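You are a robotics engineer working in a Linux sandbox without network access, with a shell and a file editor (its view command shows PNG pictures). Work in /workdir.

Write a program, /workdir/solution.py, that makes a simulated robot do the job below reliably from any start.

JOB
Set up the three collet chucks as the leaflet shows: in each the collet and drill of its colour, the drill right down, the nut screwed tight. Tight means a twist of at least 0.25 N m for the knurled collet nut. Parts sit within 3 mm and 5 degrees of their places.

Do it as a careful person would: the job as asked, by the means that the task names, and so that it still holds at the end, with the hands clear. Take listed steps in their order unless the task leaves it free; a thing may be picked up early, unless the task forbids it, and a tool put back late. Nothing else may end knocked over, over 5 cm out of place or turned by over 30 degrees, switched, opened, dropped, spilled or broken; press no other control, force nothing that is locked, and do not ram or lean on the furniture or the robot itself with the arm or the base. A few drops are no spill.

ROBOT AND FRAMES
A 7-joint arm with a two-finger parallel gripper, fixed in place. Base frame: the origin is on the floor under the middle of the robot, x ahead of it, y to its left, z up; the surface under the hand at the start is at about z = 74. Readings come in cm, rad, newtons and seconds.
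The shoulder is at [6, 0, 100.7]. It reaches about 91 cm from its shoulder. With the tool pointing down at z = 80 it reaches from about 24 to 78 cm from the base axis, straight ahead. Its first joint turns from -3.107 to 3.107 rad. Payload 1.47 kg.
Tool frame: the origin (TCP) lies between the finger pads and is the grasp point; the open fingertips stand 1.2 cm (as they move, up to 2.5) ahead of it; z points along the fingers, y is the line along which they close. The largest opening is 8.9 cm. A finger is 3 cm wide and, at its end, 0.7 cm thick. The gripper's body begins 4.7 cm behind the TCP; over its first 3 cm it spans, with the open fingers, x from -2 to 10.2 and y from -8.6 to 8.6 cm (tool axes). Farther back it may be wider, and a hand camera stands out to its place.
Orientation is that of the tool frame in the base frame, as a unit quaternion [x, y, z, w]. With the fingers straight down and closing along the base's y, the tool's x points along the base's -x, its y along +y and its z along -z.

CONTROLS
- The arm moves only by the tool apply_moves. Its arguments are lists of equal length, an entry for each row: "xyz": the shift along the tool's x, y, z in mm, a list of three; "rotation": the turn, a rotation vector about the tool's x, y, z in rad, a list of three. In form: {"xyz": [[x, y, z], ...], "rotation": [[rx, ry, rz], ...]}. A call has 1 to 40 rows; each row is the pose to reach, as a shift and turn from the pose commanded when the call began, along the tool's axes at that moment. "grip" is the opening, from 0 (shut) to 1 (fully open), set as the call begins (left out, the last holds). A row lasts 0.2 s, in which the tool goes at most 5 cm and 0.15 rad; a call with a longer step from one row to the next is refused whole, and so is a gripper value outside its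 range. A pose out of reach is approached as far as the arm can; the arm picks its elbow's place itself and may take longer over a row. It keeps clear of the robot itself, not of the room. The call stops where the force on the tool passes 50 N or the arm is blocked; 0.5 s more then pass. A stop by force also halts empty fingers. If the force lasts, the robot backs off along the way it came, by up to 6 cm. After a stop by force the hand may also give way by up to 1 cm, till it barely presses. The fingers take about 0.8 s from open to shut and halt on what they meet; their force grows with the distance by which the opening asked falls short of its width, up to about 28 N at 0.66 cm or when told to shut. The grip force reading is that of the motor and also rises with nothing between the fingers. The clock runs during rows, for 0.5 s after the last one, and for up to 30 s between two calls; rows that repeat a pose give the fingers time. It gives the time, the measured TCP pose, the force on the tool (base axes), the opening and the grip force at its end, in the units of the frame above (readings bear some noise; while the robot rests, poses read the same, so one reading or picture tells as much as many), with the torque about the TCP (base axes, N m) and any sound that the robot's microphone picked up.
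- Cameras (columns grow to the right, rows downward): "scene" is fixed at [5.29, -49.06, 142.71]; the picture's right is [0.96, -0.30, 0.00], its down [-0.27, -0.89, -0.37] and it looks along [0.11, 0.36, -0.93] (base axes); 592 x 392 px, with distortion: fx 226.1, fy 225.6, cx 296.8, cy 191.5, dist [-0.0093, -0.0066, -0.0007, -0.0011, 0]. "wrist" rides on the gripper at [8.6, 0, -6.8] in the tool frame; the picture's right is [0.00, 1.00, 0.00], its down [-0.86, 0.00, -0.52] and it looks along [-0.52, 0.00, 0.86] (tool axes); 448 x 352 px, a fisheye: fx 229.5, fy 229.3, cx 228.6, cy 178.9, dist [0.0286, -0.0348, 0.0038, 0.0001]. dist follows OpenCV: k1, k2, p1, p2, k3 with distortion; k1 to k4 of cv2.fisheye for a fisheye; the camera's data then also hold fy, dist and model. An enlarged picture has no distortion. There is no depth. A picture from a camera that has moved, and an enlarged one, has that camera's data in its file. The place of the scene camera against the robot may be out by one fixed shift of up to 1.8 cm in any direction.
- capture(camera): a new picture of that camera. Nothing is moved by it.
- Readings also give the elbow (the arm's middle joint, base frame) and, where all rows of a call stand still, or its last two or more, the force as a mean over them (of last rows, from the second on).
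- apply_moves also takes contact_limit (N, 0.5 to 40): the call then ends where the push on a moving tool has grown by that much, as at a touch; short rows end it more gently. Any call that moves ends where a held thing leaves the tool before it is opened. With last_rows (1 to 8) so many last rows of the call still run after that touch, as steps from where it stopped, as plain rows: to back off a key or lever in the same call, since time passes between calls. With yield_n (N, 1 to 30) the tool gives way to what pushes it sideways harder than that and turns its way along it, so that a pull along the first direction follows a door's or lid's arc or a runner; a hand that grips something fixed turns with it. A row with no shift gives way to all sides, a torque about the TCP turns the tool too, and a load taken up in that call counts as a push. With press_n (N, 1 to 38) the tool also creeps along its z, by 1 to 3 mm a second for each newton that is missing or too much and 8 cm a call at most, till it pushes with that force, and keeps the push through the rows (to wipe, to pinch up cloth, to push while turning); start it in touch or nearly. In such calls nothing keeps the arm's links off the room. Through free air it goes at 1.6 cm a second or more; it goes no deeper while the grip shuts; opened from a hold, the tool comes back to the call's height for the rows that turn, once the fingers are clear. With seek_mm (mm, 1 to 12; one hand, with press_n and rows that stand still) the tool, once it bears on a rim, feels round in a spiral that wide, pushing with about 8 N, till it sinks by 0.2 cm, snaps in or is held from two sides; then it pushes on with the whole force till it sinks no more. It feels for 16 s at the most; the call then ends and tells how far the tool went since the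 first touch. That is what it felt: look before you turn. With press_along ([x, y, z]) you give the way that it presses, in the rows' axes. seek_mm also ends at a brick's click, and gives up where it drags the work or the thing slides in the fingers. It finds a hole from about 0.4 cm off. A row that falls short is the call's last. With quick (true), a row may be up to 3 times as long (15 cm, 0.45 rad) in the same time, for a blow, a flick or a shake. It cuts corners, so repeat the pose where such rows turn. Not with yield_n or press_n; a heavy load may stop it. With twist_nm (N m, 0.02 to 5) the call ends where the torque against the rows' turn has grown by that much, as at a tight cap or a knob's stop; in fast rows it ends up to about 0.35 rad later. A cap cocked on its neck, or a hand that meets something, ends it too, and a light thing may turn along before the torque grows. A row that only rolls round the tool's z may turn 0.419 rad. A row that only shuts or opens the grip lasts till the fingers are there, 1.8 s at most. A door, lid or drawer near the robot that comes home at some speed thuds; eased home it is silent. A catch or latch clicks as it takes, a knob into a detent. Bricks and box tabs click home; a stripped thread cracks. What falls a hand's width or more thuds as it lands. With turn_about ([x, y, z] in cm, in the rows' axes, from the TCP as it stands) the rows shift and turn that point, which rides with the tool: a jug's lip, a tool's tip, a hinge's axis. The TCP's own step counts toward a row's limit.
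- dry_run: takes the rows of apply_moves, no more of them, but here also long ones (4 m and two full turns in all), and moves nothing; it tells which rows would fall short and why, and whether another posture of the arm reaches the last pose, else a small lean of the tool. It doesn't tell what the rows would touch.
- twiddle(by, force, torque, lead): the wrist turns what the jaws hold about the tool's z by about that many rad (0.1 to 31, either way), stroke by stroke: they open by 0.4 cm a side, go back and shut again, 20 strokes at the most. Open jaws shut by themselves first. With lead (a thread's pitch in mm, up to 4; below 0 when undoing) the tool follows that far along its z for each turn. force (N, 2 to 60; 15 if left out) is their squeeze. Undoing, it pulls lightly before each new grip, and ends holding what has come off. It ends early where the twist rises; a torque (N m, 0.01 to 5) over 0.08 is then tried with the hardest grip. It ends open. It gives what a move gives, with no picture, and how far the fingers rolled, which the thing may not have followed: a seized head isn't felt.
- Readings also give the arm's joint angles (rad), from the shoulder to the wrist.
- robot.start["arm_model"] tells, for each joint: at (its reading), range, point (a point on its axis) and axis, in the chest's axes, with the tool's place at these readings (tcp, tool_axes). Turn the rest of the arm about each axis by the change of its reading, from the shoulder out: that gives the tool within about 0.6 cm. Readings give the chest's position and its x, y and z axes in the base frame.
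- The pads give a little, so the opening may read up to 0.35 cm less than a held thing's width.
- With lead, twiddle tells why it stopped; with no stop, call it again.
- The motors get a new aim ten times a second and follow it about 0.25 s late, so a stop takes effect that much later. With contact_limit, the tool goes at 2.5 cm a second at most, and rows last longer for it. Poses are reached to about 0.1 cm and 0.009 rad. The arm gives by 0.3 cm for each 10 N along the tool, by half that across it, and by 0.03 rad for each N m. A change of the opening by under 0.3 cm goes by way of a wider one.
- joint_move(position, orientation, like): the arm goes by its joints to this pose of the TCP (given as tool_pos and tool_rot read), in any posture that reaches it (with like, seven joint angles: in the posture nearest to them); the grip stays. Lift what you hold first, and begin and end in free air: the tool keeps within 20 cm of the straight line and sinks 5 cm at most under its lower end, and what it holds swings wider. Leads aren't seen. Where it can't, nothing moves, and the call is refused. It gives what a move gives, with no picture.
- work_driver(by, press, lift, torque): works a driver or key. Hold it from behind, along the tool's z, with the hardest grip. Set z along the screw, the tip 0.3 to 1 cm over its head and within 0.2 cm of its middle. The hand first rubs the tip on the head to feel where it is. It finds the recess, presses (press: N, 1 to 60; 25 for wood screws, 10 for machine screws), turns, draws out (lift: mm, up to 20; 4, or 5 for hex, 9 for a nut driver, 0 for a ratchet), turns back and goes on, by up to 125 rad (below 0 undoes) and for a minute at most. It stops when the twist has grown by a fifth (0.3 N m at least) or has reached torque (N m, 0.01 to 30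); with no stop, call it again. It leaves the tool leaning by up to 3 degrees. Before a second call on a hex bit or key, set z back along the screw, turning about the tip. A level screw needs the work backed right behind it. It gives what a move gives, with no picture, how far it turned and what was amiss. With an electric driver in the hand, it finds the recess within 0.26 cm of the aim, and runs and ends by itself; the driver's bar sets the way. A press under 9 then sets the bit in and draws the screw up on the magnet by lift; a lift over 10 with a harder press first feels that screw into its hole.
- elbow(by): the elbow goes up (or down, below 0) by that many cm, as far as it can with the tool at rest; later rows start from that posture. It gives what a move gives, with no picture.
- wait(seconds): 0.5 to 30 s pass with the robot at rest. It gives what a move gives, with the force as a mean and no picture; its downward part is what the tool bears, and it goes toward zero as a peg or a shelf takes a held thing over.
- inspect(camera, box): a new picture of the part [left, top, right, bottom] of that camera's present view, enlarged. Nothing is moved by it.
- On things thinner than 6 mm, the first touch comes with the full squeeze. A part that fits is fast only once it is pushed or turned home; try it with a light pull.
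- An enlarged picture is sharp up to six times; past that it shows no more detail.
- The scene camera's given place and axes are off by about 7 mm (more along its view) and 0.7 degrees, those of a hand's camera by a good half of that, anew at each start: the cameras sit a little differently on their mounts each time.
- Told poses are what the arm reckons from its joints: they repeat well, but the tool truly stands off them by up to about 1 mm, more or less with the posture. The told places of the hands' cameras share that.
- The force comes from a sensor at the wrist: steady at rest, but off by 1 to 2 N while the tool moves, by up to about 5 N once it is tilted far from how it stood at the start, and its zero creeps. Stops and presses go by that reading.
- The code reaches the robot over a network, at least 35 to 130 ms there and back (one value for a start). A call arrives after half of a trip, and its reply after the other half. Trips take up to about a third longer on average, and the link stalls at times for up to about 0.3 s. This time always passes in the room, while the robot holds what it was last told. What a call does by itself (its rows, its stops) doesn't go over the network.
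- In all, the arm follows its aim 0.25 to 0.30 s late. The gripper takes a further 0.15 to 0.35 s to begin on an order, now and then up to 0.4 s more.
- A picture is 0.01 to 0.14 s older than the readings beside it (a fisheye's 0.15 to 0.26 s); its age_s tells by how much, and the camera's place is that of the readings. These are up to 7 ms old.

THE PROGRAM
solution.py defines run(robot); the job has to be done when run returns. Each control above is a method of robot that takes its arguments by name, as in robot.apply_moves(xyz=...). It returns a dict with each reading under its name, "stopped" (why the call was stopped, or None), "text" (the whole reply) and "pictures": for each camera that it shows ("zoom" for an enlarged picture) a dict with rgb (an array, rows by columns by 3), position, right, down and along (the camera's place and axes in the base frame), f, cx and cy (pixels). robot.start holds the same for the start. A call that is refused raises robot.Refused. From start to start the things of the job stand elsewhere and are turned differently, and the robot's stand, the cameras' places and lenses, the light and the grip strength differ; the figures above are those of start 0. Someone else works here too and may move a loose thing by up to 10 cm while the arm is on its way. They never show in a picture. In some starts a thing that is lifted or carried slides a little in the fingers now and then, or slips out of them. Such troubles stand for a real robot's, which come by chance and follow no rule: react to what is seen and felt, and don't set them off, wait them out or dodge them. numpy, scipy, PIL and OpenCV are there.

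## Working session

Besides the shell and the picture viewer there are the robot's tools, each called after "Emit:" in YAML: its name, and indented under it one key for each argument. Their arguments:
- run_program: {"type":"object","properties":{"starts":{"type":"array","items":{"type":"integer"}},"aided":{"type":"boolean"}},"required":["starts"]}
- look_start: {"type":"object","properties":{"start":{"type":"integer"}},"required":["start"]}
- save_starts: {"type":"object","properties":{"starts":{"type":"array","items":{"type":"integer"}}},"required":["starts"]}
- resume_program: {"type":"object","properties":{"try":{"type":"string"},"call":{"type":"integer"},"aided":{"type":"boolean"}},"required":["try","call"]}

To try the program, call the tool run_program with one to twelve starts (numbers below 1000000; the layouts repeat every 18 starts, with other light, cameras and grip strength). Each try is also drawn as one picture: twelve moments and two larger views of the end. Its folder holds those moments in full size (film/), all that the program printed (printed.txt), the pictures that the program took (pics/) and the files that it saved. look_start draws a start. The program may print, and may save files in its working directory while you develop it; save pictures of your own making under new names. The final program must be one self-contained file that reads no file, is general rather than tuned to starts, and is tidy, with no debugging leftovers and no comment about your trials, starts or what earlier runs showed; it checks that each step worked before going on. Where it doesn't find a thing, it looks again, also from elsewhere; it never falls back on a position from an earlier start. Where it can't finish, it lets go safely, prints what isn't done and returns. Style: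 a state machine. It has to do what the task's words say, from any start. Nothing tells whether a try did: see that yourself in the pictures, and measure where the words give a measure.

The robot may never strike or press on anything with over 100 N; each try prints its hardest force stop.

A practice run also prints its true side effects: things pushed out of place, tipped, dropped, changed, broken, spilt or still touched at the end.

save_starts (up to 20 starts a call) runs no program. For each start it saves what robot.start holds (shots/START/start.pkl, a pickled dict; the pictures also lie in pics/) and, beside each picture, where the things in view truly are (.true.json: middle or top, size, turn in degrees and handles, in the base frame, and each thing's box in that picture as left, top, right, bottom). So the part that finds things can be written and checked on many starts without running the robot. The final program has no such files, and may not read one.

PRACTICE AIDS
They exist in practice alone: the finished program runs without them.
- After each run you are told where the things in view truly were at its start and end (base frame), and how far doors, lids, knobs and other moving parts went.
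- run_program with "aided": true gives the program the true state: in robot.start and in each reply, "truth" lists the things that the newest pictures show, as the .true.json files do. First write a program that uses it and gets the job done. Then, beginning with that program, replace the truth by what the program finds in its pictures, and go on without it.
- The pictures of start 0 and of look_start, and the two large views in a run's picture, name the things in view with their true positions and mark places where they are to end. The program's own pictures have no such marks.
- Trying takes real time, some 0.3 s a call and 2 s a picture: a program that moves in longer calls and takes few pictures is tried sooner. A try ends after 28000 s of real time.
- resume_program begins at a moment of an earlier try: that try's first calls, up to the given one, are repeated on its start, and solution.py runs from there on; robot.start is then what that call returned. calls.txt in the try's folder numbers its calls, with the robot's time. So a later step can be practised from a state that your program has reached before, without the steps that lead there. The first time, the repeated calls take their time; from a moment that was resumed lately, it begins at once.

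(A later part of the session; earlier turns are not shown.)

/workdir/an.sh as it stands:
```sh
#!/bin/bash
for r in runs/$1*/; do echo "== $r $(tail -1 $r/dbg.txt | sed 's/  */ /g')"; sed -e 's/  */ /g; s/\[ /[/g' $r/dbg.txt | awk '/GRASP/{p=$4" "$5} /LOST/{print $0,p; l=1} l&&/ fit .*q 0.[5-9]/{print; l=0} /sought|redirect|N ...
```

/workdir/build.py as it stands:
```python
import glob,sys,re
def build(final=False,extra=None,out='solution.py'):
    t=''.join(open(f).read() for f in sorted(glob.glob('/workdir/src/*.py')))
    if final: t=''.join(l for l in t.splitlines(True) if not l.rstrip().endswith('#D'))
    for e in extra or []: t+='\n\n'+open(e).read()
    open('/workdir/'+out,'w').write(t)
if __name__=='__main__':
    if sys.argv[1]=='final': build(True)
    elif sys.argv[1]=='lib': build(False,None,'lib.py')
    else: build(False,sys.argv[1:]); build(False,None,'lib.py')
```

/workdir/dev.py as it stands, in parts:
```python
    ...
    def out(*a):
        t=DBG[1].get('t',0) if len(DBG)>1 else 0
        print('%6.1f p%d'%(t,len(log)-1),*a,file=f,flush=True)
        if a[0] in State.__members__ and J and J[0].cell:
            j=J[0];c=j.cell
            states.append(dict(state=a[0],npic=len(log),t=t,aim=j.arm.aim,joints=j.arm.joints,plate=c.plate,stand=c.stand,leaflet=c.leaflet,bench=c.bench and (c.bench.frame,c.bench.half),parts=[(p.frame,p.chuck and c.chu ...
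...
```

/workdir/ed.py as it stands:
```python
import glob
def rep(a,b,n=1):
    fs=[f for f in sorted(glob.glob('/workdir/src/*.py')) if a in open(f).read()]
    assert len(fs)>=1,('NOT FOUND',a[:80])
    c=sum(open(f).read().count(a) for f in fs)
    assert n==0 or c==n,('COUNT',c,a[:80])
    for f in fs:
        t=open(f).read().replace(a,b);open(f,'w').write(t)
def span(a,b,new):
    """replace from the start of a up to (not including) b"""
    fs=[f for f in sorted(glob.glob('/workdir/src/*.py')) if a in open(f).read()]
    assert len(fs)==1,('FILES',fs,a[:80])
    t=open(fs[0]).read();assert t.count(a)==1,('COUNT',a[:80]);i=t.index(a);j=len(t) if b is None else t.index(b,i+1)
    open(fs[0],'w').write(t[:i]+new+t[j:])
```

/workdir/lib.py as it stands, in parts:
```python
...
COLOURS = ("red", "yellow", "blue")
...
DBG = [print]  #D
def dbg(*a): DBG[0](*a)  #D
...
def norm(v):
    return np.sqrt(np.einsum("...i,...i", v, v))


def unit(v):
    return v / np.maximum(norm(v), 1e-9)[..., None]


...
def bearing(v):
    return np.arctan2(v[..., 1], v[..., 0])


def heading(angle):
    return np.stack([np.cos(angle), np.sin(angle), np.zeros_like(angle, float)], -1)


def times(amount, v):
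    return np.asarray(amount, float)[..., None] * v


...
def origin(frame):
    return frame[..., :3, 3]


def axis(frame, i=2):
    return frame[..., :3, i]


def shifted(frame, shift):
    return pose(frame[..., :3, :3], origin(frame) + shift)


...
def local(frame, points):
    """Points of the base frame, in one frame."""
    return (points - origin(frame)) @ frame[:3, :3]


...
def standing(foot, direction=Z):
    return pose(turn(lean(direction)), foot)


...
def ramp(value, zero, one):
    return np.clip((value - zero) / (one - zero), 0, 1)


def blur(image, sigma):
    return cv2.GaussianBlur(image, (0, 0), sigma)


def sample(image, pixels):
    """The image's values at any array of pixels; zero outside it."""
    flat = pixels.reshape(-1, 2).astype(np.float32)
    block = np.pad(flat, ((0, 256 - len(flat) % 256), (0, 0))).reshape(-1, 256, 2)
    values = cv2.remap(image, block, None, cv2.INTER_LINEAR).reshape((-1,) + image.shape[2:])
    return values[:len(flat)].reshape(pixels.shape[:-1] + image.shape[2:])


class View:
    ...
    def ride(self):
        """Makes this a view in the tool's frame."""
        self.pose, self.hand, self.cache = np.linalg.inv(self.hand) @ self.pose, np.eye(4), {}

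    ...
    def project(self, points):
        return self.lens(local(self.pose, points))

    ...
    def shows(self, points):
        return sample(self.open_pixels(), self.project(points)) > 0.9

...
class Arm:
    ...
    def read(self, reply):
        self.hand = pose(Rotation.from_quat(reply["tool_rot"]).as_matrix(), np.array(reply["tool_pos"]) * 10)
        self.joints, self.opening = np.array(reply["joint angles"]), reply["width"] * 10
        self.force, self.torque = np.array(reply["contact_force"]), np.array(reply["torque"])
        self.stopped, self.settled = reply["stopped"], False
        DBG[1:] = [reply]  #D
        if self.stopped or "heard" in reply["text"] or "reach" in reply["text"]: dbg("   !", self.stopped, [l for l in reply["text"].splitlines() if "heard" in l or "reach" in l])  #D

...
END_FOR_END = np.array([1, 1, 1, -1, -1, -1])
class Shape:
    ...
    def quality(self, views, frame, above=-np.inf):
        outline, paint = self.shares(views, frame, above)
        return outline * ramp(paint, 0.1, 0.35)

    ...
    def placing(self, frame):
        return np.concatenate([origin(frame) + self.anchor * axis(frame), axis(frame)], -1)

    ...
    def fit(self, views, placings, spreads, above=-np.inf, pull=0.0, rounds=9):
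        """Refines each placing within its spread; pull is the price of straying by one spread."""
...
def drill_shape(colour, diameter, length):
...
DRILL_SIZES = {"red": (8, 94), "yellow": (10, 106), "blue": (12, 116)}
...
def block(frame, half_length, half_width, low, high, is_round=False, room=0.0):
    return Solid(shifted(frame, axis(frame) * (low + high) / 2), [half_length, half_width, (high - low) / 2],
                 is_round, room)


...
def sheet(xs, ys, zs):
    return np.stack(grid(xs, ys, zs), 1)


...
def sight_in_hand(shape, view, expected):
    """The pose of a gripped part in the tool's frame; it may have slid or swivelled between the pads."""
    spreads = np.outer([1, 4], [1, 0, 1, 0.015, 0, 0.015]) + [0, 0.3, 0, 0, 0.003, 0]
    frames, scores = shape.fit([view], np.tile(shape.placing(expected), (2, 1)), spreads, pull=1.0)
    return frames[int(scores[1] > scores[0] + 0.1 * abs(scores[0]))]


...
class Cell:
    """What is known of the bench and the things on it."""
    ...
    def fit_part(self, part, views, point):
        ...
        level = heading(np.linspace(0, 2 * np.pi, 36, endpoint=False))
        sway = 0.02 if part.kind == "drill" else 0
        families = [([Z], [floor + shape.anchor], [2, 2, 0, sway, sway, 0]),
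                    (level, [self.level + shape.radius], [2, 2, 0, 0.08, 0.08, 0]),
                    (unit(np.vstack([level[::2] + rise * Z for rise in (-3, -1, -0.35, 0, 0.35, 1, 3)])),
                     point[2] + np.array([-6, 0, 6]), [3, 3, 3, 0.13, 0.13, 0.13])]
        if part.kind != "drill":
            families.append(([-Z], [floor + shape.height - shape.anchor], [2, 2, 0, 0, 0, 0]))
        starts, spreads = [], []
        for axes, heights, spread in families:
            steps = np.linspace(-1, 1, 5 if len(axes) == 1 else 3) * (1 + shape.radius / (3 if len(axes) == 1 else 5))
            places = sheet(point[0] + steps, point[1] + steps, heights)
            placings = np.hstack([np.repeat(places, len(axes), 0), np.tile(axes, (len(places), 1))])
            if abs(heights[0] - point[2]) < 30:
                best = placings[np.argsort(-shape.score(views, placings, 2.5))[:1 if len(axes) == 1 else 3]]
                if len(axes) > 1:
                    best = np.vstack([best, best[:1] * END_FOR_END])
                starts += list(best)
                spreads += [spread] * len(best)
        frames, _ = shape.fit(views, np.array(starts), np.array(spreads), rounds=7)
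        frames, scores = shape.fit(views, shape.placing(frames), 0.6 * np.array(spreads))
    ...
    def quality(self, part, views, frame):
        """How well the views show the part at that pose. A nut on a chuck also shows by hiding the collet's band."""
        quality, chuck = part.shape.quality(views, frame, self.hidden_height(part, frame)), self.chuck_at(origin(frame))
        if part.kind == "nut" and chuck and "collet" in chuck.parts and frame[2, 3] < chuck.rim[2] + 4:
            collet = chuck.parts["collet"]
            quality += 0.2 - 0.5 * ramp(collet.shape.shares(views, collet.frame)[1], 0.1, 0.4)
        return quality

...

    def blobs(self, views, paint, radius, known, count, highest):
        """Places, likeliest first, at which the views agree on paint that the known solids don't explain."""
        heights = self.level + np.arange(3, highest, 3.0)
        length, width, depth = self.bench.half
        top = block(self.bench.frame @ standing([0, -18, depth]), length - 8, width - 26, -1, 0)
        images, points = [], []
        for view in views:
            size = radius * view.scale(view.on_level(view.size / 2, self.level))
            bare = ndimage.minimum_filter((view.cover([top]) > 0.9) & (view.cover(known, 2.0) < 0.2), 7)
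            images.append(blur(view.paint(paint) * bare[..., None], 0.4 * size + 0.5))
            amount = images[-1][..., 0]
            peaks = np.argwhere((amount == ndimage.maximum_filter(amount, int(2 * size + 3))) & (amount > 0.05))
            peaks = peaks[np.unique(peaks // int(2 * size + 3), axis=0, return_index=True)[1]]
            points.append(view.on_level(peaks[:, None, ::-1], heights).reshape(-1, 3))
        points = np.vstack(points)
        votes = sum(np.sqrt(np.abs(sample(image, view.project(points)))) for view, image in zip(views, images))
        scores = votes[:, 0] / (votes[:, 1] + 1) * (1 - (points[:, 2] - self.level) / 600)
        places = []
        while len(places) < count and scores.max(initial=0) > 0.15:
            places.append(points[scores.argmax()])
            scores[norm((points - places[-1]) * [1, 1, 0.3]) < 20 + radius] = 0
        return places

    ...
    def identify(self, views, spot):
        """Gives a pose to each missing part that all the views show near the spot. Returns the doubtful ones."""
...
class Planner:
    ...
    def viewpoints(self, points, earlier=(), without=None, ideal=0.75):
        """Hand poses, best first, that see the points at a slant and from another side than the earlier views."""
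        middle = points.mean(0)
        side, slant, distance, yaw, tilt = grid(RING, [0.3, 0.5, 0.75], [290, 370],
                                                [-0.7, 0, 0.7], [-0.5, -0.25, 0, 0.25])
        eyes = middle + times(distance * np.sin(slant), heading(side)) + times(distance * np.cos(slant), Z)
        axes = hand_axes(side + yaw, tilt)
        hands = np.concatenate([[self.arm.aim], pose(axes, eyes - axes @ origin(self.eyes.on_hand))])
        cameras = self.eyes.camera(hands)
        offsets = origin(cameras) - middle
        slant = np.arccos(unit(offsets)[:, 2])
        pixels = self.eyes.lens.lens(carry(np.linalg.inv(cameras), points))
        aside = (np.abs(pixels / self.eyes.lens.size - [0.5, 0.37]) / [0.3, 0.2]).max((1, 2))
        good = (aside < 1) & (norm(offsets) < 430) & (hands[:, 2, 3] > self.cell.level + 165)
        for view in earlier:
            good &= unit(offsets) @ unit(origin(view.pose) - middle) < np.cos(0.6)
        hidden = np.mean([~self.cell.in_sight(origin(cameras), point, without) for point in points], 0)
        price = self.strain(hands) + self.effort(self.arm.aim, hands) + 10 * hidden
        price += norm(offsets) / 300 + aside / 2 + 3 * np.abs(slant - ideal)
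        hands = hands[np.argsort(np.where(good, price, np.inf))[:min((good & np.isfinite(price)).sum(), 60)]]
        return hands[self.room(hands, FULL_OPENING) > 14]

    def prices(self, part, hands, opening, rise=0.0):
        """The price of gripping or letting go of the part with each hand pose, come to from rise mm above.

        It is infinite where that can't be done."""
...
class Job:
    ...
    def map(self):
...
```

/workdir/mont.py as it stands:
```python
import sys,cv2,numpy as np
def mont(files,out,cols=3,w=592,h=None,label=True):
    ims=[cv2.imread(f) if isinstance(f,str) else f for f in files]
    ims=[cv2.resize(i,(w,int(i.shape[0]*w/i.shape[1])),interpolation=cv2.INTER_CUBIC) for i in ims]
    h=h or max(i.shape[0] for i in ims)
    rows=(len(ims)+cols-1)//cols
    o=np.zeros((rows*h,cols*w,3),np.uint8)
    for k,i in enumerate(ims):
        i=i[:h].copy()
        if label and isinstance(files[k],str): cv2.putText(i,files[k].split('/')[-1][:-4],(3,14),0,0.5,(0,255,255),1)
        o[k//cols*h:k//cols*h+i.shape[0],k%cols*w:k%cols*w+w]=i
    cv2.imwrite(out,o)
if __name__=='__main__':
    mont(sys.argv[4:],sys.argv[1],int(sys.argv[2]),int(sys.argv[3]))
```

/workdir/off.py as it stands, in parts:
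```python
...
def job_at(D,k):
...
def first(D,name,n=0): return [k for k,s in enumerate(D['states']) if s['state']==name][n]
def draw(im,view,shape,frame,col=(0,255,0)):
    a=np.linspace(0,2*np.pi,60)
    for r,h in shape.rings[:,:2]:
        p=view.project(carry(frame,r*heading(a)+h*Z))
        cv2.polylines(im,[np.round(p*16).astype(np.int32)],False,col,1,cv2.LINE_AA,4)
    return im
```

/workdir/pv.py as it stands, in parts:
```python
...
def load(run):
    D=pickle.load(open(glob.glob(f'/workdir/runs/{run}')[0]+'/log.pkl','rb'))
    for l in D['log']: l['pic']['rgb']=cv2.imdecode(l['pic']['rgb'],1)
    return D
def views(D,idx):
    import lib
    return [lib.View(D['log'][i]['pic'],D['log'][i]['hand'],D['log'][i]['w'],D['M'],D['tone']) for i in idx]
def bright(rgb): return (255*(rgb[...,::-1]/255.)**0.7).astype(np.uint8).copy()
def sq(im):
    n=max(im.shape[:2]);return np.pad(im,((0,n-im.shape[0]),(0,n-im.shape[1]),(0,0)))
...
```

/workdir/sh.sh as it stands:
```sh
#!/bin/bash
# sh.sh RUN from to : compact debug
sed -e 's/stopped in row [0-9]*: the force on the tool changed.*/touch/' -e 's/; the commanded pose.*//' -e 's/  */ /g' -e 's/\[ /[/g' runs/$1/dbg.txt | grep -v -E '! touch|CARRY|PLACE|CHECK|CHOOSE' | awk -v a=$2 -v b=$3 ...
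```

```bash
cd /workdir && ./sh.sh 040_start64 230 420 130 | grep -v "fit " | head -50; echo; ./sh.sh 040_start64 0 420 130 | grep "fit .*drill"; echo; ./sh.sh 040_start61 244 500 100 | grep -v "confirm" | head -50
```

```text
 231.9 p43 confirm blue collet [-0.2 -0.2 0.4] q 0.92
 231.9 p43 plan False 14 0 3.5 grip [-14. 0. 90.] pick [0.08 -1.05 0.69] place [0.74 -0.74 0.98] 5
 231.9 p43 GRASP red drill
 238.9 p44 pregrasp [0.7 3.7 -0. ] q 0.34
 248.9 p45 confirm red drill [1.9 -0.8 0. ] q 0.03
 257.4 p46 confirm red drill [1.7 0.4 -0. ] q 0.66
 257.4 p46 plan False 14 0 3.4 grip [-14. 0. 90.] pick [0.11 -1.05 0.71] place [0.74 -0.74 0.98] 5
 257.4 p46 GRASP red drill
 264.1 p47 pregrasp [-1.5 5.5 -0.2] q 0.42
 269.9 p47 gripped 7.6 [0.4 0.5 0. ] [-0.1 0.1 -0.7]
 277.0 p48 inhand [-0.1 -0.2 0.1] [-0.015 0.001 -0.025] q 0.33
 280.6 p48 down [0.2 0.7 23.9] [-0.1 1. 1.3] 7.6
 288.2 p48 ! stopped in row 2: it sank and bears again, or is held from two sides
 288.2 p48 sought [-2.2 -4.8 6.8] [0.3 1.3 1.1] 7.6
 289.4 p48 ! None ['heard: thud']
 294.4 p49 confirm red drill [-0.2 -0.1 -1.8] q 0.08
 297.4 p50 confirm red drill [-0.2 -0.5 -1.8] q 0.03
 297.4 p50 SURVEY 
 300.7 p51 confirm yellow drill [-0.3 -0.5 0.1] q 0.74
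 303.2 p52 confirm blue drill [0.5 -1.3 0. ] q 0.73
 307.4 p53 confirm nut [-0.1 -0.1 -0. ] q 0.89
 311.1 p54 confirm nut [0.2 -0.6 -0. ] q 0.88
 320.7 p55 confirm nut [0.3 -0.3 -0. ] q 0.87
 329.3 p56 stand [685. -433. 741.] 1.79 0.72
 329.3 p56 examine [685. -433. 806.]
 349.4 p62 examine [338. -54. 744.]
 356.1 p64 plan True 14 0 8.3 grip [-21. 0. 83.] pick [-0. 0. 0.88] place [1.11 -1.11 0.99] 4
 356.1 p64 GRASP red drill
 366.4 p65 pregrasp [0. -0.5 -0.1] q 0.79
 371.9 p65 gripped 8.1 [-0.1 -0.2 0.7] [0.3 -0.2 -0.2]
 378.2 p66 inhand [0.5 -0.1 2. ] [-0. 0. 0.008] q 0.72
 383.5 p66 down [0.6 -0. 0.3] [2. 1.4 1.4] 8.1
 394.3 p67 confirm red drill [-0.3 0.4 -1.4] q 0.69
 394.3 p67 plan False 14 0 1.7 grip [-5. 0. 99.] pick [-0.02 -0.26 0.45] place [0.07 -0.25 0.57] 6
 394.3 p67 GRASP yellow drill
 400.1 p68 pregrasp [0.3 0.7 0. ] q 0.75
 406.4 p68 gripped 9.9 [-0.1 0. 0.7] [-0.1 -0.3 -0.2]
 412.9 p69 inhand [0.4 -0.1 0.5] [-0.006 -0. -0.002] q 0.72
 418.1 p69 down [0.2 -0.2 -0.7] [-1.2 0.6 3.9] 9.9

 73.2 p17 fit yellow drill [670.8 -378.6 747. ] [-0.01 0.02 1. ] q 0.61 True
 73.2 p17 fit yellow drill [686.2 -517. 862.3] [0.15 0.66 -0.74] q 0.20 True
 73.2 p17 fit blue drill [683.3 -431.7 747. ] [-0.01 0.01 1. ] q 0.67 True
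 155.0 p34 fit red drill [724.3 -495.5 700.1] [0.09 -0.06 0.99] q 0.52 False
 155.0 p34 fit red drill [707.5 -489.3 731.3] [-0.01 -0. 1. ] q 0.66 True
 155.0 p34 fit red drill [690.3 -482.7 759.2] [-0.06 0.02 1. ] q 0.64 True
 356.1 p64 fit red drill [279.2 -108.2 745. ] [0.75 0.66 -0. ] q 0.85 True

 244.4 p44 LOST 0.0 [-0. 0. 237.]
 246.7 p44 SURVEY 
 266.1 p49 stand [569. -261. 741.] 1.49 0.68
 266.1 p49 examine [569. -261. 806.]
 285.9 p55 examine [272. -322. 744.]
 294.5 p57 examine [610. 9. 847.]
 304.1 p59 fit yellow drill [627.4 -16.1 816.6] [-0.34 0.54 0.77] q 0.02 True
 304.1 p59 examine [610. 87. 847.]
 311.3 p61 examine [610. -68. 847.]
 340.8 p68 examine [273. -317. 747.]
 348.2 p70 examine [289. -284. 774.]
 354.0 p72 examine [555. 135. 756.]
 360.0 p74 examine [665. 134. 756.]
 368.6 p76 examine [555. 10. 756.]
 375.9 p78 examine [665. 9. 756.]
 383.2 p80 examine [555. -115. 756.]
 389.6 p82 examine [665. -116. 756.]
 396.9 p84 SURVEY 
 416.4 p89 stand [571. -259. 741.] -1.64 0.72
 416.4 p89 examine [571. -259. 806.]
 432.3 p95 examine [610. 9. 847.]
 439.2 p97 fit yellow drill [577.3 32.7 805.7] [0.58 -0.36 0.73] q 0.34 True
 439.2 p97 examine [610. 87. 847.]
 446.2 p99 examine [610. -68. 847.]
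 472.2 p106 examine [271. -318. 744.]
 479.6 p108 examine [293. -267. 774.]
 486.4 p110 fit yellow drill [210.2 -253.1 745.5] [0.69 -0.72 -0. ] q 0.80 True
 486.4 p110 fit yellow drill [223.4 -264.1 751.3] [0.3 0.27 0.92] q 0.43 True
 486.4 p110 plan True 14 0 6.2 grip [-22. 0. 78.] pick [0.19 0.18 0.06] place [0.93 -0.93 0.8 ] 4
 486.4 p110 GRASP yellow drill
 497.4 p111 pregrasp [-0.6 0.1 -0.3] q 0.85
```

```bash
cd /workdir && cat pv.py | head -20; python3 pv.py 040_start64 4 300 44 45 46 47 48 49 50
```

```text
# pv.py RUN cols w idx... : montage of logged pictures
import pickle,sys,cv2,numpy as np,glob
from mont import mont
def load(run):
    D=pickle.load(open(glob.glob(f'/workdir/runs/{run}')[0]+'/log.pkl','rb'))
    for l in D['log']: l['pic']['rgb']=cv2.imdecode(l['pic']['rgb'],1)
    return D
def views(D,idx):
    import lib
    return [lib.View(D['log'][i]['pic'],D['log'][i]['hand'],D['log'][i]['w'],D['M'],D['tone']) for i in idx]
def bright(rgb): return (255*(rgb[...,::-1]/255.)**0.7).astype(np.uint8).copy()
def sq(im):
    n=max(im.shape[:2]);return np.pad(im,((0,n-im.shape[0]),(0,n-im.shape[1]),(0,0)))
if __name__=='__main__':
    D=load(sys.argv[1]);ims=[]
    idx=[k for a in sys.argv[4:] for k in (range(int(a.split('-')[0]),int(a.split('-')[-1])+1))]
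    for i in idx:
        im=sq(bright(D['log'][i]['pic']['rgb']));cv2.putText(im,str(i),(3,22),0,0.8,(0,255,255),2);ims.append(im)
    mont(ims,'pics/m.png',int(sys.argv[2]),int(sys.argv[3]))
```

View /workdir/pics/m.png

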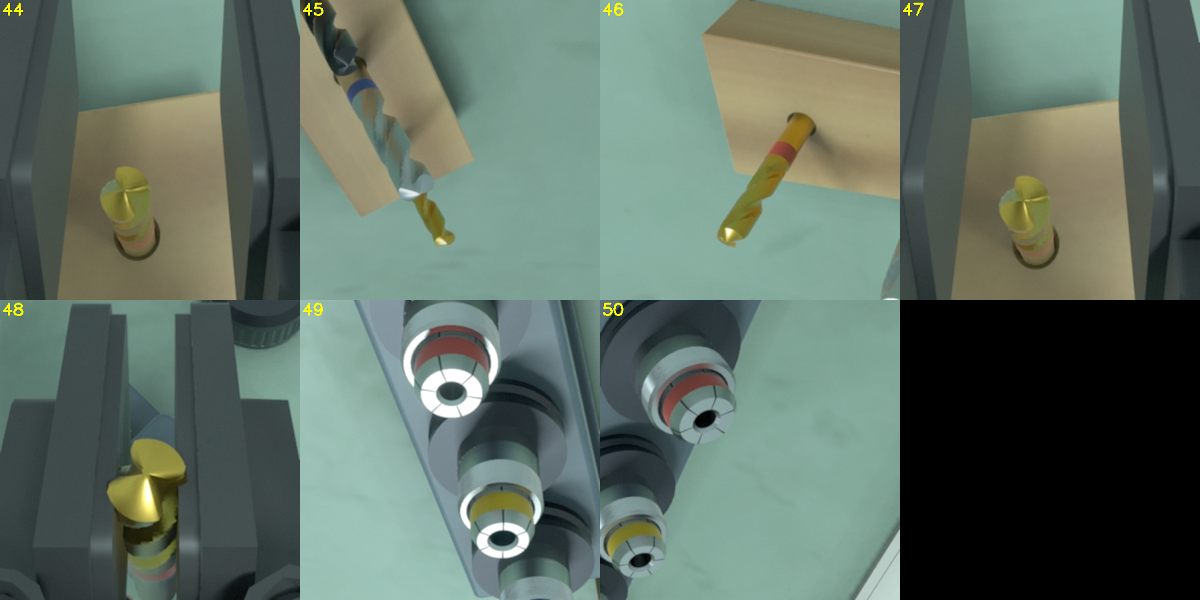

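```bash
cd /workdir && cat off.py; ./sh.sh 040_start64 40 160 110 | grep -v "fit " ; python3 pv.py 040_start64 4 280 16 17 33 34; grep -n "def sight_in_hand" -A 8 src/45_find.py
```

```text
# offline rebuild of a Job at a logged state
from lib import *
import lib,time
from pv import load,views,bright,sq
from mont import mont
np.set_printoptions(suppress=True,precision=2,linewidth=200)
def job_at(D,k):
    s=D['states'][k]
    class R:
        start=D['start']
        def wait(self,**k): return D['start']
        def capture(self,camera): return dict(pictures={'wrist':D['log'][0]['pic']})
    j=Job(R());j.eyes.mount=D['M'];j.eyes.tone=D['tone'];j.arm.aim=j.arm.hand=s['aim'];j.arm.joints=s['joints']
    c=j.cell=Cell(s['plate'],j.arm.chain.shoulder);c.stand=s['stand'];c.leaflet=s['leaflet'];c.bench=Solid(*s['bench'],room=-2.9)
    c.chucks=[Chuck(n,r) for n,r in zip(COLOURS,rims_of(c.plate))]
    for p,(f,i) in zip(c.parts,s['parts']):
        p.frame=f
        if i is not None: p.chuck=c.chucks[i];p.chuck.parts[p.kind]=p
    j.planner=Planner(j.arm,j.eyes,c)
    return j
def first(D,name,n=0): return [k for k,s in enumerate(D['states']) if s['state']==name][n]
def draw(im,view,shape,frame,col=(0,255,0)):
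    a=np.linspace(0,2*np.pi,60)
    for r,h in shape.rings[:,:2]:
        p=view.project(carry(frame,r*heading(a)+h*Z))
        cv2.polylines(im,[np.round(p*16).astype(np.int32)],False,col,1,cv2.LINE_AA,4)
    return im
 55.0 p15 cal 29 0.26 [610.1 -188.6 741. ] [1.8 4.5 7.2]
 55.0 p15 leaflet [848. -316. 741.] -1.45 0.89
 55.0 p15 stand [684. -437. 741.] 1.81 0.71
 55.0 p15 READ_LABELS 
 55.0 p15 SURVEY 
 55.0 p15 examine [684. -437. 806.]
 97.8 p21 examine [721. -69. 744.]
 104.6 p23 examine [490. -38. 774.]
 112.1 p25 examine [710. 141. 744.]
 120.4 p27 examine [840. 26. 744.]
 129.7 p29 examine [701. 63. 762.]
 139.2 p31 examine [561. 272. 744.]
 148.2 p33 examine [727. -543. 774.]
 155.0 p34 plan False 14 0 4.5 grip [0. 0. 52.] pick [-0. 0. -2.2] place [0. 0. -2.18] 4
 155.0 p34 GRASP red collet
67:def sight_in_hand(shape, view, expected):
68-    """The pose of a gripped part in the tool's frame; it may have slid or swivelled between the pads."""
69-    spreads = np.outer([1, 4], [1, 0, 1, 0.015, 0, 0.015]) + [0, 0.3, 0, 0, 0.003, 0]
70-    frames, scores = shape.fit([view], np.tile(shape.placing(expected), (2, 1)), spreads, pull=1.0)
71-    return frames[int(scores[1] > scores[0] + 0.1 * abs(scores[0]))]
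72-
73-
74-class Part:
75-    def __init__(self, kind, colour, shape):
```

View /workdir/pics/m.png

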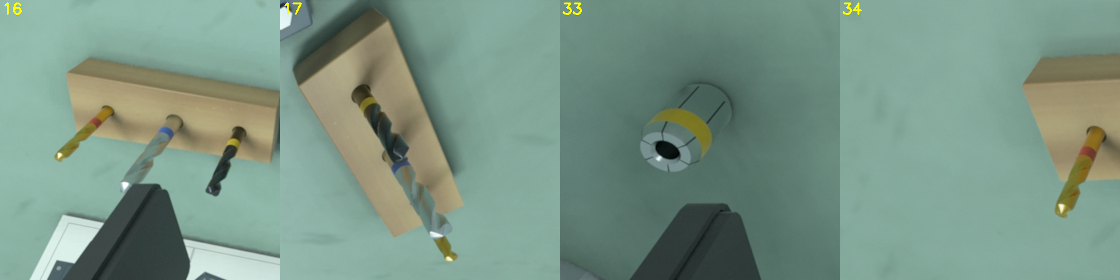

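```bash
cd /workdir && cat > t32.py <<'E'
from off import *
import glob,pickle,re,sys
rows=[]
for r in sorted(sum([glob.glob('runs/'+a) for a in sys.argv[1:]],[])):
    D=pickle.load(open(r+'/log.pkl','rb'));T=open(r+'/dbg.txt').read().split('\n')
    idx=[i for i,l in enumerate(T) if ' PLACE ' in l];S=[s for s in D['states'] if s['state']=='PLACE']
    for i,s in zip(idx,S):
        if not 3<=s['plan']['part']<6: continue
        e=np.linalg.inv(s['plan']['grip']);ang=np.degrees(np.arccos(abs(unit(origin(e)+48*axis(e)-[86,0,-68])@axis(e))))
        blk=' '.join(T[i+1:i+7]).split('CHECK')[0].split('PLACE')[0]
        q=float(re.search(r'q ([-0-9.]+)',blk).group(1));m=re.search(r'sought (\[.*?\])',blk)
        rows.append((ang,q,np.degrees(np.arccos(-s['plan']['place'][2,2])),m and re.sub(' +',' ',m.group(1)),r[5:],s['npic'],s['plan']['part']))
A=np.array([x[:3] for x in rows]);so=np.array([bool(x[3]) for x in rows])
for lo,hi in((0,8),(8,15),(15,25),(25,40),(40,91)):
    k=(A[:,0]>=lo)&(A[:,0]<hi);print(lo,hi,k.sum(),'sought',so[k].sum(),'q %.2f'%A[k,1].mean(),'tilts',np.unique((A[k,2]/15).round()*15,return_counts=True))
for x in rows:
    if x[3]: print('%.0f %.2f %.0f'%x[:3],*x[3:])
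E
python3 t32.py '027*' '029*' '031*' '040*'; python3 pv.py 040_start61 5 240 56 57 69 70 71 72 107 108 109 110
```

```text
0 8 6 sought 2 q 0.45 tilts (array([45.]), array([6]))
8 15 8 sought 1 q 0.62 tilts (array([30., 60.]), array([7, 1]))
15 25 20 sought 0 q 0.74 tilts (array([15.]), array([20]))
25 40 63 sought 5 q 0.72 tilts (array([ 0., 15., 75., 90.]), array([44, 16,  1,  2]))
40 91 15 sought 5 q 0.76 tilts (array([ 0., 15., 45., 60., 90.]), array([3, 6, 2, 1, 3]))
1 0.47 45 [ 4.5 -0. -1.6] 027_start4 44 3
27 0.59 15 [ 0.5 -5.7 1.3] 029_start36 38 3
36 0.13 0 [ 4.2 -4.2 54.7] 029_start37 75 4
30 0.77 4 [-1.4 -4.8 43.4] 029_start37 76 4
31 0.59 1 [-4.3 1.7 43.3] 029_start37 77 4
1 0.38 45 [-5.5 4.3 -2.7] 029_start40 44 3
80 0.81 45 [-1.9 -6.8 38.7] 029_start44 59 3
84 0.80 50 [ 4.2 6.5 -1.8] 029_start44 60 3
41 0.69 0 [-1.6 -2.7 27.5] 029_start44 63 4
48 0.62 8 [ 2.4 -1.2 24.8] 029_start44 64 4
48 0.64 8 [ 0.8 2.4 -3.9] 029_start44 65 4
38 0.56 90 [ 7.9 0.7 -2.1] 040_start60 69 3
11 0.33 60 [-2.2 -4.8 6.8] 040_start64 48 3
```

View /workdir/pics/m.png

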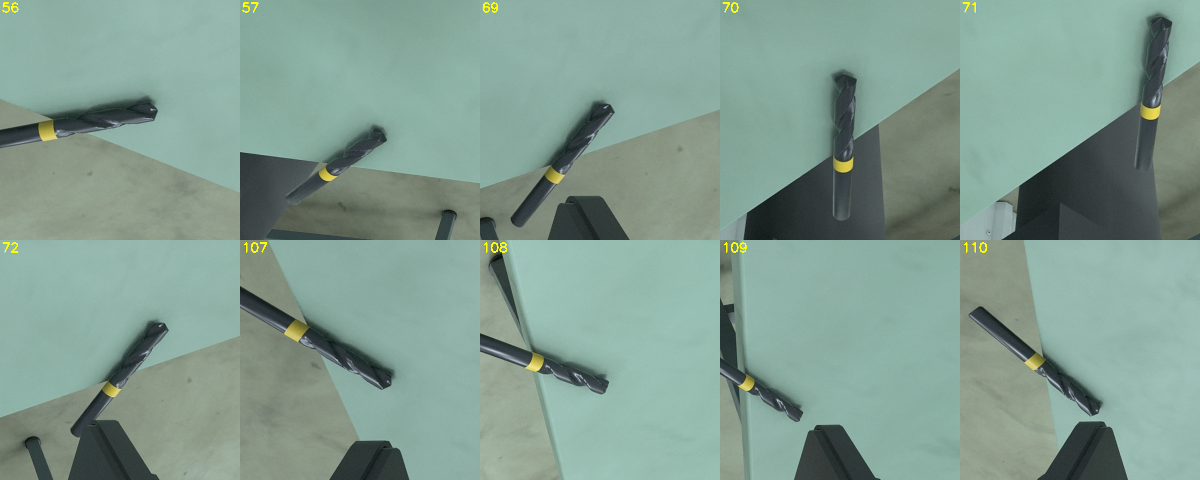

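```bash
cd /workdir && ./sh.sh 029_start44 283 390 110 | grep -v "fit \|!"; ./sh.sh 029_start37 352 480 110 | grep -v "fit \|!" | head -20; cat > t33.py <<'E'
from off import *
import sys
ims=[]
for a in sys.argv[1:]:
    r,ps=a.split(':');D=load(r)
    for p in map(int,ps.split(',')):
        k=[k for k,s in enumerate(D['states']) if s['state']=='PLACE' and s['npic']==p][0];s=D['states'][k]
        sh=job_at(D,k).cell.parts[s['plan']['part']].shape;v=views(D,[p])[0];v.ride();e=np.linalg.inv(s['plan']['grip'])
        f=sight_in_hand(sh,v,e);im=bright(v.rgb);draw(im,v,sh,f);ims.append(sq(im))
        print(r,p,(origin(f)-origin(e)).round(1),(axis(f)-axis(e)).round(3),round(sh.quality([v],f),2))
mont(ims,'pics/m.png',4,300)
E
python3 t33.py 029_start44:59,60,63,64,65 029_start37:75,76,77 >/dev/null
```

```text
 285.4 p59 down [0.1 -1.2 39.8] [-0.2 -0.6 0.3] 8.1
 302.6 p59 sought [-1.9 -6.8 38.7] [1.8 -1.1 7.2] 8.1
 304.7 p60 inhand [-0.7 -0. -0.4] [-0.002 0.001 0.003] q 0.80
 307.5 p60 down [-0.4 0.3 39.8] [-0.4 -0.9 0.1] 8.1
 327.0 p60 sought [4.2 6.5 -1.8] [0.2 0.4 1.5] 8.1
 332.7 p61 confirm red drill [0.3 0.1 0.3] q 0.76
 332.7 p61 plan False 14 0 1.5 grip [0. 0. 80.] pick [0. -0.01 -1.39] place [0. 0. -1.42] 5
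 332.7 p61 GRASP yellow drill
 338.3 p62 pregrasp [-0.2 -1.5 -0.1] q 0.73
 343.7 p62 gripped 9.9 [-0.6 -0.5 0.3] [-0.6 -0.7 -0.6]
 349.9 p63 inhand [3.5 0. 2.8] [-0.133 0.003 0.009] q 0.69
 352.9 p63 down [0.1 -0.6 36.2] [-0.2 -0.6 0.5] 9.9
 357.7 p63 sought [-1.6 -2.7 27.5] [-0.1 -0.7 1.1] 9.9
 360.4 p64 inhand [-0.2 -0.3 0.3] [-0. 0.001 0. ] q 0.62
 363.4 p64 down [0.4 0.1 36.2] [-0.4 -0.5 0.3] 9.9
 370.6 p64 sought [2.4 -1.2 24.8] [-0.6 -0.6 -0.1] 9.9
 372.8 p65 inhand [0.5 0.4 -0.6] [-0.01 -0. 0.001] q 0.64
 375.8 p65 down [0.9 0.3 36.7] [-0.9 -0.6 0.6] 9.9
 388.4 p65 sought [0.8 2.4 -3.9] [0.3 0.3 0.9] 9.9
 353.4 p73 confirm red drill [0.1 0.2 -0.3] q 0.73
 353.4 p73 plan False 14 0 1.0 grip [0. 0. 100.] pick [0. -0. -0.5] place [0. 0. -0.48] 4
 353.4 p73 GRASP yellow drill
 357.1 p74 pregrasp [-0.1 0.4 -0.1] q 0.79
 361.9 p74 gripped 9.5 [0.3 0.4 0.4] [-0.7 -0. -0.4]
 367.0 p75 inhand [-3.8 0.8 4.3] [0.076 -0.001 0.003] q 0.13
 368.7 p75 down [0.5 -0.3 57.1] [-0.1 0.2 0.1] 9.9
 385.9 p75 sought [4.2 -4.2 54.7] [-0.5 0.3 7.3] 9.9
 388.0 p76 inhand [4.6 -0.2 8.9] [-0.052 -0.001 -0.003] q 0.77
 390.7 p76 down [0.9 -0.2 45.9] [-0.3 -0.4 0.7] 9.9
 408.0 p76 sought [-1.4 -4.8 43.4] [1.5 0.8 7.9] 9.9
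 410.0 p77 inhand [-5.9 -0.8 -2.2] [0.072 0.002 0.004] q 0.59
 412.5 p77 down [1.2 0.1 45.4] [0. 0.1 0.5] 9.9
 429.8 p77 sought [-4.3 1.7 43.3] [1. 0.6 7.1] 9.9
 431.8 p78 inhand [0.2 -0. 5.5] [-0.054 0. -0.004] q 0.82
 436.4 p78 down [0.1 0.2 -2.7] [-0.9 0.4 2.4] 9.9
 441.6 p79 confirm yellow drill [0. 0.3 -0.3] q 0.77
 441.6 p79 plan False 14 0 1.0 grip [0. 0. 89.] pick [0.01 -0. -0.45] place [0. 0. -0.37] 4
 441.6 p79 GRASP blue drill
 446.5 p80 pregrasp [-0.6 0.5 -0.1] q 0.74
```

View /workdir/pics/m.png

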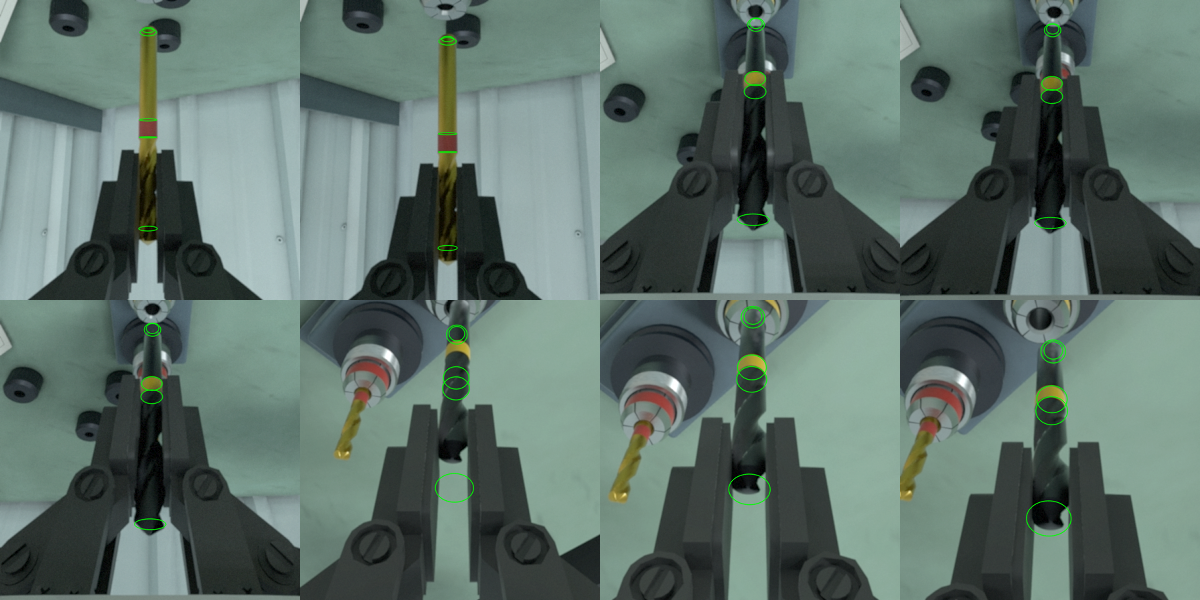

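```bash
cd /workdir && cp lib.py lib_old.py && rm -rf src_v4 && cp -r src src_v4 && python3 - <<'E'
from ed import *
span('''    spreads = np.outer([1, 4], [1, 0, 1, 0.015''','''

class Part:''','''    slides, reaches = np.array([(0, 1), (0, 4), (-8, 2), (-16, 2), (0, 12)]).T
    spreads = np.minimum(np.outer(reaches, [1, 1, 1, 0.015, 1, 0.015]), [12, 0.3, 12, 0.06, 0.003, 0.06])
    starts = shape.placing(shifted(expected, times(slides, axis(expected))))
    frames, scores = shape.fit([view], starts, spreads, pull=1.0)
    return frames[(scores - np.abs(scores) * [0, 0.1, 0.1, 0.15, 0.25]).argmax()]
''')
rep('''        starts, spreads = [], []
        for axes, heights, spread in families:
''','''        sight = sum(unit(point - origin(view.pose)) for view in views)
        starts, spreads = [], []
        for axes, heights, spread in families:
''')
rep('''            places = sheet(point[0] + steps, point[1] + steps, heights)
''','''            on_sight = point + times((np.array(heights) - point[2]) / min(sight[2], -0.1), sight)
            places = (on_sight[:, None] + sheet(steps, steps, [0])).reshape(-1, 3)
''')
rep('''    def blobs(self, views, paint, radius, known, count, highest):
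        """Places, likeliest first, at which the views agree on paint that the known solids don't explain."""
''','''    def blobs(self, views, paint, radius, known, count, highest):
        """Places, likeliest first, at which the views agree on paint that the known solids don't explain.

        Only a coloured band can be told from the floor, so only that is sought past the bench's edge."""
''')
rep('''        length, width, depth = self.bench.half
        top = block(''','''        length, width, depth = self.bench.half + (paint in COLOURS) * np.array([45, 45, 0])
        top = block(''')
rep('''        for view in earlier:
            good &= unit(offsets) @ unit(origin(view.pose) - middle) < np.cos(0.6)
''','')
rep('''        price += norm(offsets) / 300 + aside / 2 + 3 * np.abs(slant - ideal)
''','''        price += norm(offsets) / 300 + aside / 2 + 3 * np.abs(slant - ideal)
        price += 3 * ramp(np.abs(heading(bearing(offsets)) @ unit(points[-1] - points[0])), 0.9, 0.97)
        for view in earlier:
            alike = unit(offsets) @ unit(origin(view.pose) - middle)
            good &= alike < np.cos(0.3)
            price += 20 * ramp(alike, np.cos(0.6), np.cos(0.3))
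''')
rep('''        """Hand poses, best first, that see the points at a slant and from another side than the earlier views."""''',
'''        """Hand poses, best first, that see a row of points at a slant, across it and unlike the earlier views."""''')
E
python3 build.py dev.py; cat > t34.py <<'E'
from off import *
import lib_old,glob,sys
from multiprocessing import Pool
def one(r):
    D=load(r[5:]);out=[];n=0
    for k,s in enumerate(D['states']):
        if s['state']!='PLACE': continue
        p=s['npic'];sh=Cell(s['plate'],np.zeros(3)).parts[s['plan']['part']].shape;v=views(D,[p])[0];v.ride();e=np.linalg.inv(s['plan']['grip'])
        f,g=sight_in_hand(sh,v,e),lib_old.sight_in_hand(sh,v,e);n+=1
        if norm(origin(f-g))>1.5: out.append(f"{r[5:]} p{p} part{s['plan']['part']} old {local(e,origin(g)).round(0)} {sh.quality([v],g):.2f} new {local(e,origin(f)).round(0)} {sh.quality([v],f):.2f}")
    return n,out
R=Pool(6).map(one,sorted(sum([glob.glob('runs/'+a) for a in sys.argv[1:]],[])))
print(sum(r[0] for r in R));print('\n'.join(sum([r[1] for r in R],[])))
E
OMP_NUM_THREADS=1 python3 t34.py '027*' '029*' '031*' '040*'; python3 - <<'E'
from off import *
lib.DBG[0]=lambda *a:None
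for r,k,idx,spot,pi in (('040_start64',0,[34],[727,-543,774],3),('040_start61',1,[56,57],[272,-322,744],4),('040_start61',1,[69,70],[273,-317,747],4),('040_start61',1,[107,108],[271,-318,744],4)):
    D=load(r);j=job_at(D,first(D,'CHOOSE') if k==0 else first(D,'SURVEY',1));p=j.cell.parts[pi];p.frame=None
    d=j.cell.identify(views(D,idx),np.array(spot,float));print(r,idx,None if p.frame is None else (origin(p.frame),axis(p.frame)),len(d))
E
```

```text
328
029_start36 p38 part3 old [-0. -0. -4.] 0.59 new [-1. -0. -8.] 0.63
029_start37 p72 part3 old [ 1. -0. -3.] 0.57 new [ 0. -0. -8.] 0.60
029_start37 p75 part4 old [-4. -1. -4.] 0.13 new [  3.  -1. -20.] 0.73
029_start37 p76 part4 old [ 5.  0. -9.] 0.77 new [  2.   0. -16.] 0.82
029_start37 p77 part4 old [-6.  1.  2.] 0.59 new [0. 0. 5.] 0.56
029_start41 p72 part8 old [ 1. -0. -2.] 0.90 new [-1. -0. -2.] 0.86
029_start44 p63 part4 old [ 3. -0. -3.] 0.69 new [0. 0. 0.] 0.65
029_start46 p59 part3 old [ 2. -0.  0.] 0.43 new [ -1.  -0. -16.] 0.48
029_start47 p42 part3 old [-2. -0.  0.] 0.44 new [ 5. -0.  3.] 0.39
031_start52 p106 part6 old [-6. -0.  3.] 0.84 new [-2. -0.  1.] 0.79
040_start64 p48 part3 old [ 0.  0. -0.] 0.33 new [-6. -0.  3.] 0.49
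040_start64 [34] (array([ 696.9 , -485.31,  747.02]), array([-0.02,  0.  ,  1.  ])) 0
040_start61 [56, 57] (array([ 276.37, -322.58,  745.52]), array([-0.7 ,  0.72, -0.  ])) 0
040_start61 [69, 70] (array([ 276.25, -322.18,  745.52]), array([-0.69,  0.72,  0.  ])) 0
040_start61 [107, 108] (array([ 209.84, -253.38,  745.52]), array([ 0.69, -0.72, -0.  ])) 0
```

```bash
cd /workdir && cat > t35.py <<'E'
from off import *
import glob,sys,re
from multiprocessing import Pool
def one(r):
    D=load(r[5:]);out=[];T=open(r+'/dbg.txt').read().split('\n')
    idx=[i for i,l in enumerate(T) if ' PLACE ' in l]
    for i,s in zip(idx,[s for s in D['states'] if s['state']=='PLACE']):
        p=s['npic'];sh=Cell(s['plate'],np.zeros(3)).parts[s['plan']['part']].shape;v=views(D,[p])[0];v.ride();e=np.linalg.inv(s['plan']['grip'])
        sp=np.outer([1,4],[1,0,1,.015,0,.015])+[0,.3,0,0,.003,0]
        f,sc=sh.fit([v],np.tile(sh.placing(e),(2,1)),sp,pull=1.0)
        blk=' '.join(T[i+1:i+7]).split('CHECK')[0].split('PLACE')[0]
        m=' '.join(re.findall(r'(?:down|sought) \[.*?\]',blk))
        if norm(origin(f[0]-f[1]))>2 and sc[1]>1.06*sc[0]: out.append((sc[1]/abs(sc[0]),f"{r[5:]} p{p} #{s['plan']['part']} {sc[1]/abs(sc[0]):.2f} {local(e,origin(f[0])).round(0)[[0,2]]} {local(e,origin(f[1])).round(0)[[0,2]]} sw {norm(axis(f[1])-axis(e)):.2f} "+re.sub(' +',' ',m)))
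    return out
R=Pool(6).map(one,sorted(sum([glob.glob('runs/'+a) for a in sys.argv[1:]],[])))
for _,l in sorted(sum(R,[])): print(l)
E
OMP_NUM_THREADS=1 python3 t35.py '027*' '029*' '031*' '040*'; python3 - <<'E'
from off import *
D=load('040_start61');j=job_at(D,first(D,'SURVEY',1));sh=j.cell.parts[4].shape
true=standing(np.array([210,-253.3,745.5]),unit(np.array([.69,-.72,0])))
for idx in([56,57],[69,70],[71,72],[107,108]):
    V=views(D,idx);pl=np.array([sh.placing(true),sh.placing(true)*END_FOR_END])
    f,s=sh.fit(V,pl,[1.5,1.5,0,.04,.04,0]);R=[]
    for view in V:
        frame=f[0];across = unit(np.cross(axis(frame), origin(frame) - origin(view.pose))) * sh.radius
        spots = (origin(frame) + times(sh.anchor + np.outer([-1, 1], np.arange(9, 38, 1.5)), axis(frame))[:, None]+ times([[-0.6], [-0.3], [0], [0.3], [0.6]], across))
        lv=sample(blur(np.log(view.rgb.mean(2) + 15), 0.8), view.project(spots));R.append((view.shows(spots).mean().round(2).item(),(100*np.abs(np.diff(lv)).mean((1,2))).round(1).tolist()))
    print(idx,s.round(0),R)
E
```

```text
029_start37 p75 #4 -0.78 [-1.  0.] [-4. -4.] sw 0.08 down [ 0.5 -0.3 57.1] sought [ 4.2 -4.2 54.7]
029_start47 p45 #4 1.06 [ 1. -0.] [ 1. -3.] sw 0.06 down [ 0.4 -0.3 -0.5]
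029_start36 p41 #4 1.07 [-2. -0.] [-0. -3.] sw 0.06 down [ 0.1 -0.1 -0.6]
040_start63 p45 #3 1.07 [-0. -0.] [-1. -3.] sw 0.01 down [-0. 0. -0.]
040_start63 p48 #4 1.07 [-1.  0.] [-1. -2.] sw 0.04 down [-0.4 -0.2 -0.9]
027_start15 p50 #5 1.07 [-0. -1.] [-2. -4.] sw 0.00 down [ 0.7 0.1 -0.1]
029_start41 p60 #4 1.08 [-1. -1.] [-1. -3.] sw 0.03 down [ 0.2 -0.1 -0.1]
029_start37 p77 #4 1.13 [-3.  2.] [-6.  2.] sw 0.07 down [ 1.2 0.1 45.4] sought [-4.3 1.7 43.3]
029_start44 p63 #4 1.13 [0. 1.] [ 3. -3.] sw 0.13 down [ 0.1 -0.6 36.2] sought [-1.6 -2.7 27.5]
031_start52 p106 #6 1.13 [-2.  1.] [-6.  3.] sw 0.02 down [0.8 1.5 1. ]
029_start37 p78 #4 1.14 [ 1. -1.] [ 1. -5.] sw 0.05 down [ 0.1 0.2 -2.7]
027_start4 p44 #3 1.34 [-1.  0.] [ 2. -1.] sw 0.00 down [ 0.3 -0. 39.7] sought [ 4.5 -0. -1.6]
040_start67 p67 #8 1.38 [-1. -4.] [ 1. -6.] sw 0.04 down [ 0.1 -0.3 -1.7]
029_start37 p72 #3 1.42 [ 2. -1.] [ 1. -3.] sw 0.01 down [ 0.5 0.3 -0.1]
031_start52 p80 #8 1.65 [-1. -3.] [-4. -3.] sw 0.02 down [ 0.2 -1.3 -0.8]
029_start36 p38 #3 1.94 [ 1. -1.] [-0. -4.] sw 0.02 down [ 0.6 -0.7 2.3] sought [ 0.5 -5.7 1.3]
029_start47 p42 #3 2.87 [-0. -0.] [-2.  0.] sw 0.02 down [-0.4 -0.1 1. ]
029_start37 p76 #4 5.24 [ 5. -4.] [ 5. -9.] sw 0.05 down [ 0.9 -0.2 45.9] sought [-1.4 -4.8 43.4]
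[56, 57] [274. 250.] [(0.82, [21.200000762939453, 8.699999809265137]), (1.0, [6.300000190734863, 4.599999904632568])]
[69, 70] [278. 236.] [(0.98, [2.0999999046325684, 9.0]), (1.0, [6.400000095367432, 5.0])]
[71, 72] [276. 236.] [(1.0, [4.599999904632568, 5.5]), (0.7, [2.5, 8.800000190734863])]
[107, 108] [279. 256.] [(0.89, [21.399999618530273, 11.199999809265137]), (0.99, [10.399999618530273, 13.300000190734863])]
```

```bash
cd /workdir && cat > t36.py <<'E'
from off import *
import glob,sys,re,os
from multiprocessing import Pool
def one(r):
    out=[];D=None
    if not os.path.exists(r+'/dbg.txt') or not os.path.exists(r+'/log.pkl'): return out
    for l in open(r+'/dbg.txt'):
        m=re.search(r'p(\d+) +fit (\w+) drill \[(.*?)\] \[(.*?)\] q ([0-9.]+)',l)
        if not m: continue
        p,c,o,a,q=int(m[1]),m[2],np.array(m[3].split(),float),np.array(m[4].split(),float),float(m[5])
        if q<0.55 or abs(a[2])>0.8: continue
        D=D or load(r[5:]);sh=drill_shape(c,*DRILL_SIZES[c]);V=views(D,[p-1,p])
        pl=sh.placing(standing(o,unit(a)));f,s=sh.fit(V,np.array([pl,pl*END_FOR_END]),[1.5,1.5,0,.04,.04,0]);R=np.zeros(2)
        for view in V:
            frame=f[0];across = unit(np.cross(axis(frame), origin(frame) - origin(view.pose))) * sh.radius
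            spots = (origin(frame) + times(sh.anchor + np.outer([-1, 1], np.arange(9, 38, 1.5)), axis(frame))[:, None]+ times([[-0.6], [-0.3], [0], [0.3], [0.6]], across))
            if view.shows(spots).all(): R+=np.abs(np.diff(sample(blur(np.log(view.rgb.mean(2) + 15), 0.8), view.project(spots)))).mean((1,2))
        out.append((c,'%.2f/%.1f'%(s[1]/s[0],R[1]/(R[0]+1e-9))))
    return out
R=sum(Pool(6).map(one,sorted(glob.glob('runs/0[2-4]*'))),[])
for c in COLOURS: print(c,' '.join(x for k,x in R if k==c))
E
OMP_NUM_THREADS=1 python3 t36.py 2>&1 | tail -5
```

```text
red 0.91/7.4 0.88/4.5 0.90/3.9 0.88/5.3 0.92/5.8 0.92/3.2 0.92/2.5
yellow 0.92/4.8 0.90/4.6 0.85/4.8 0.87/5.9 0.86/4.1 0.92/5.4
blue 0.79/3.3 0.75/7.1 0.77/5.1
```

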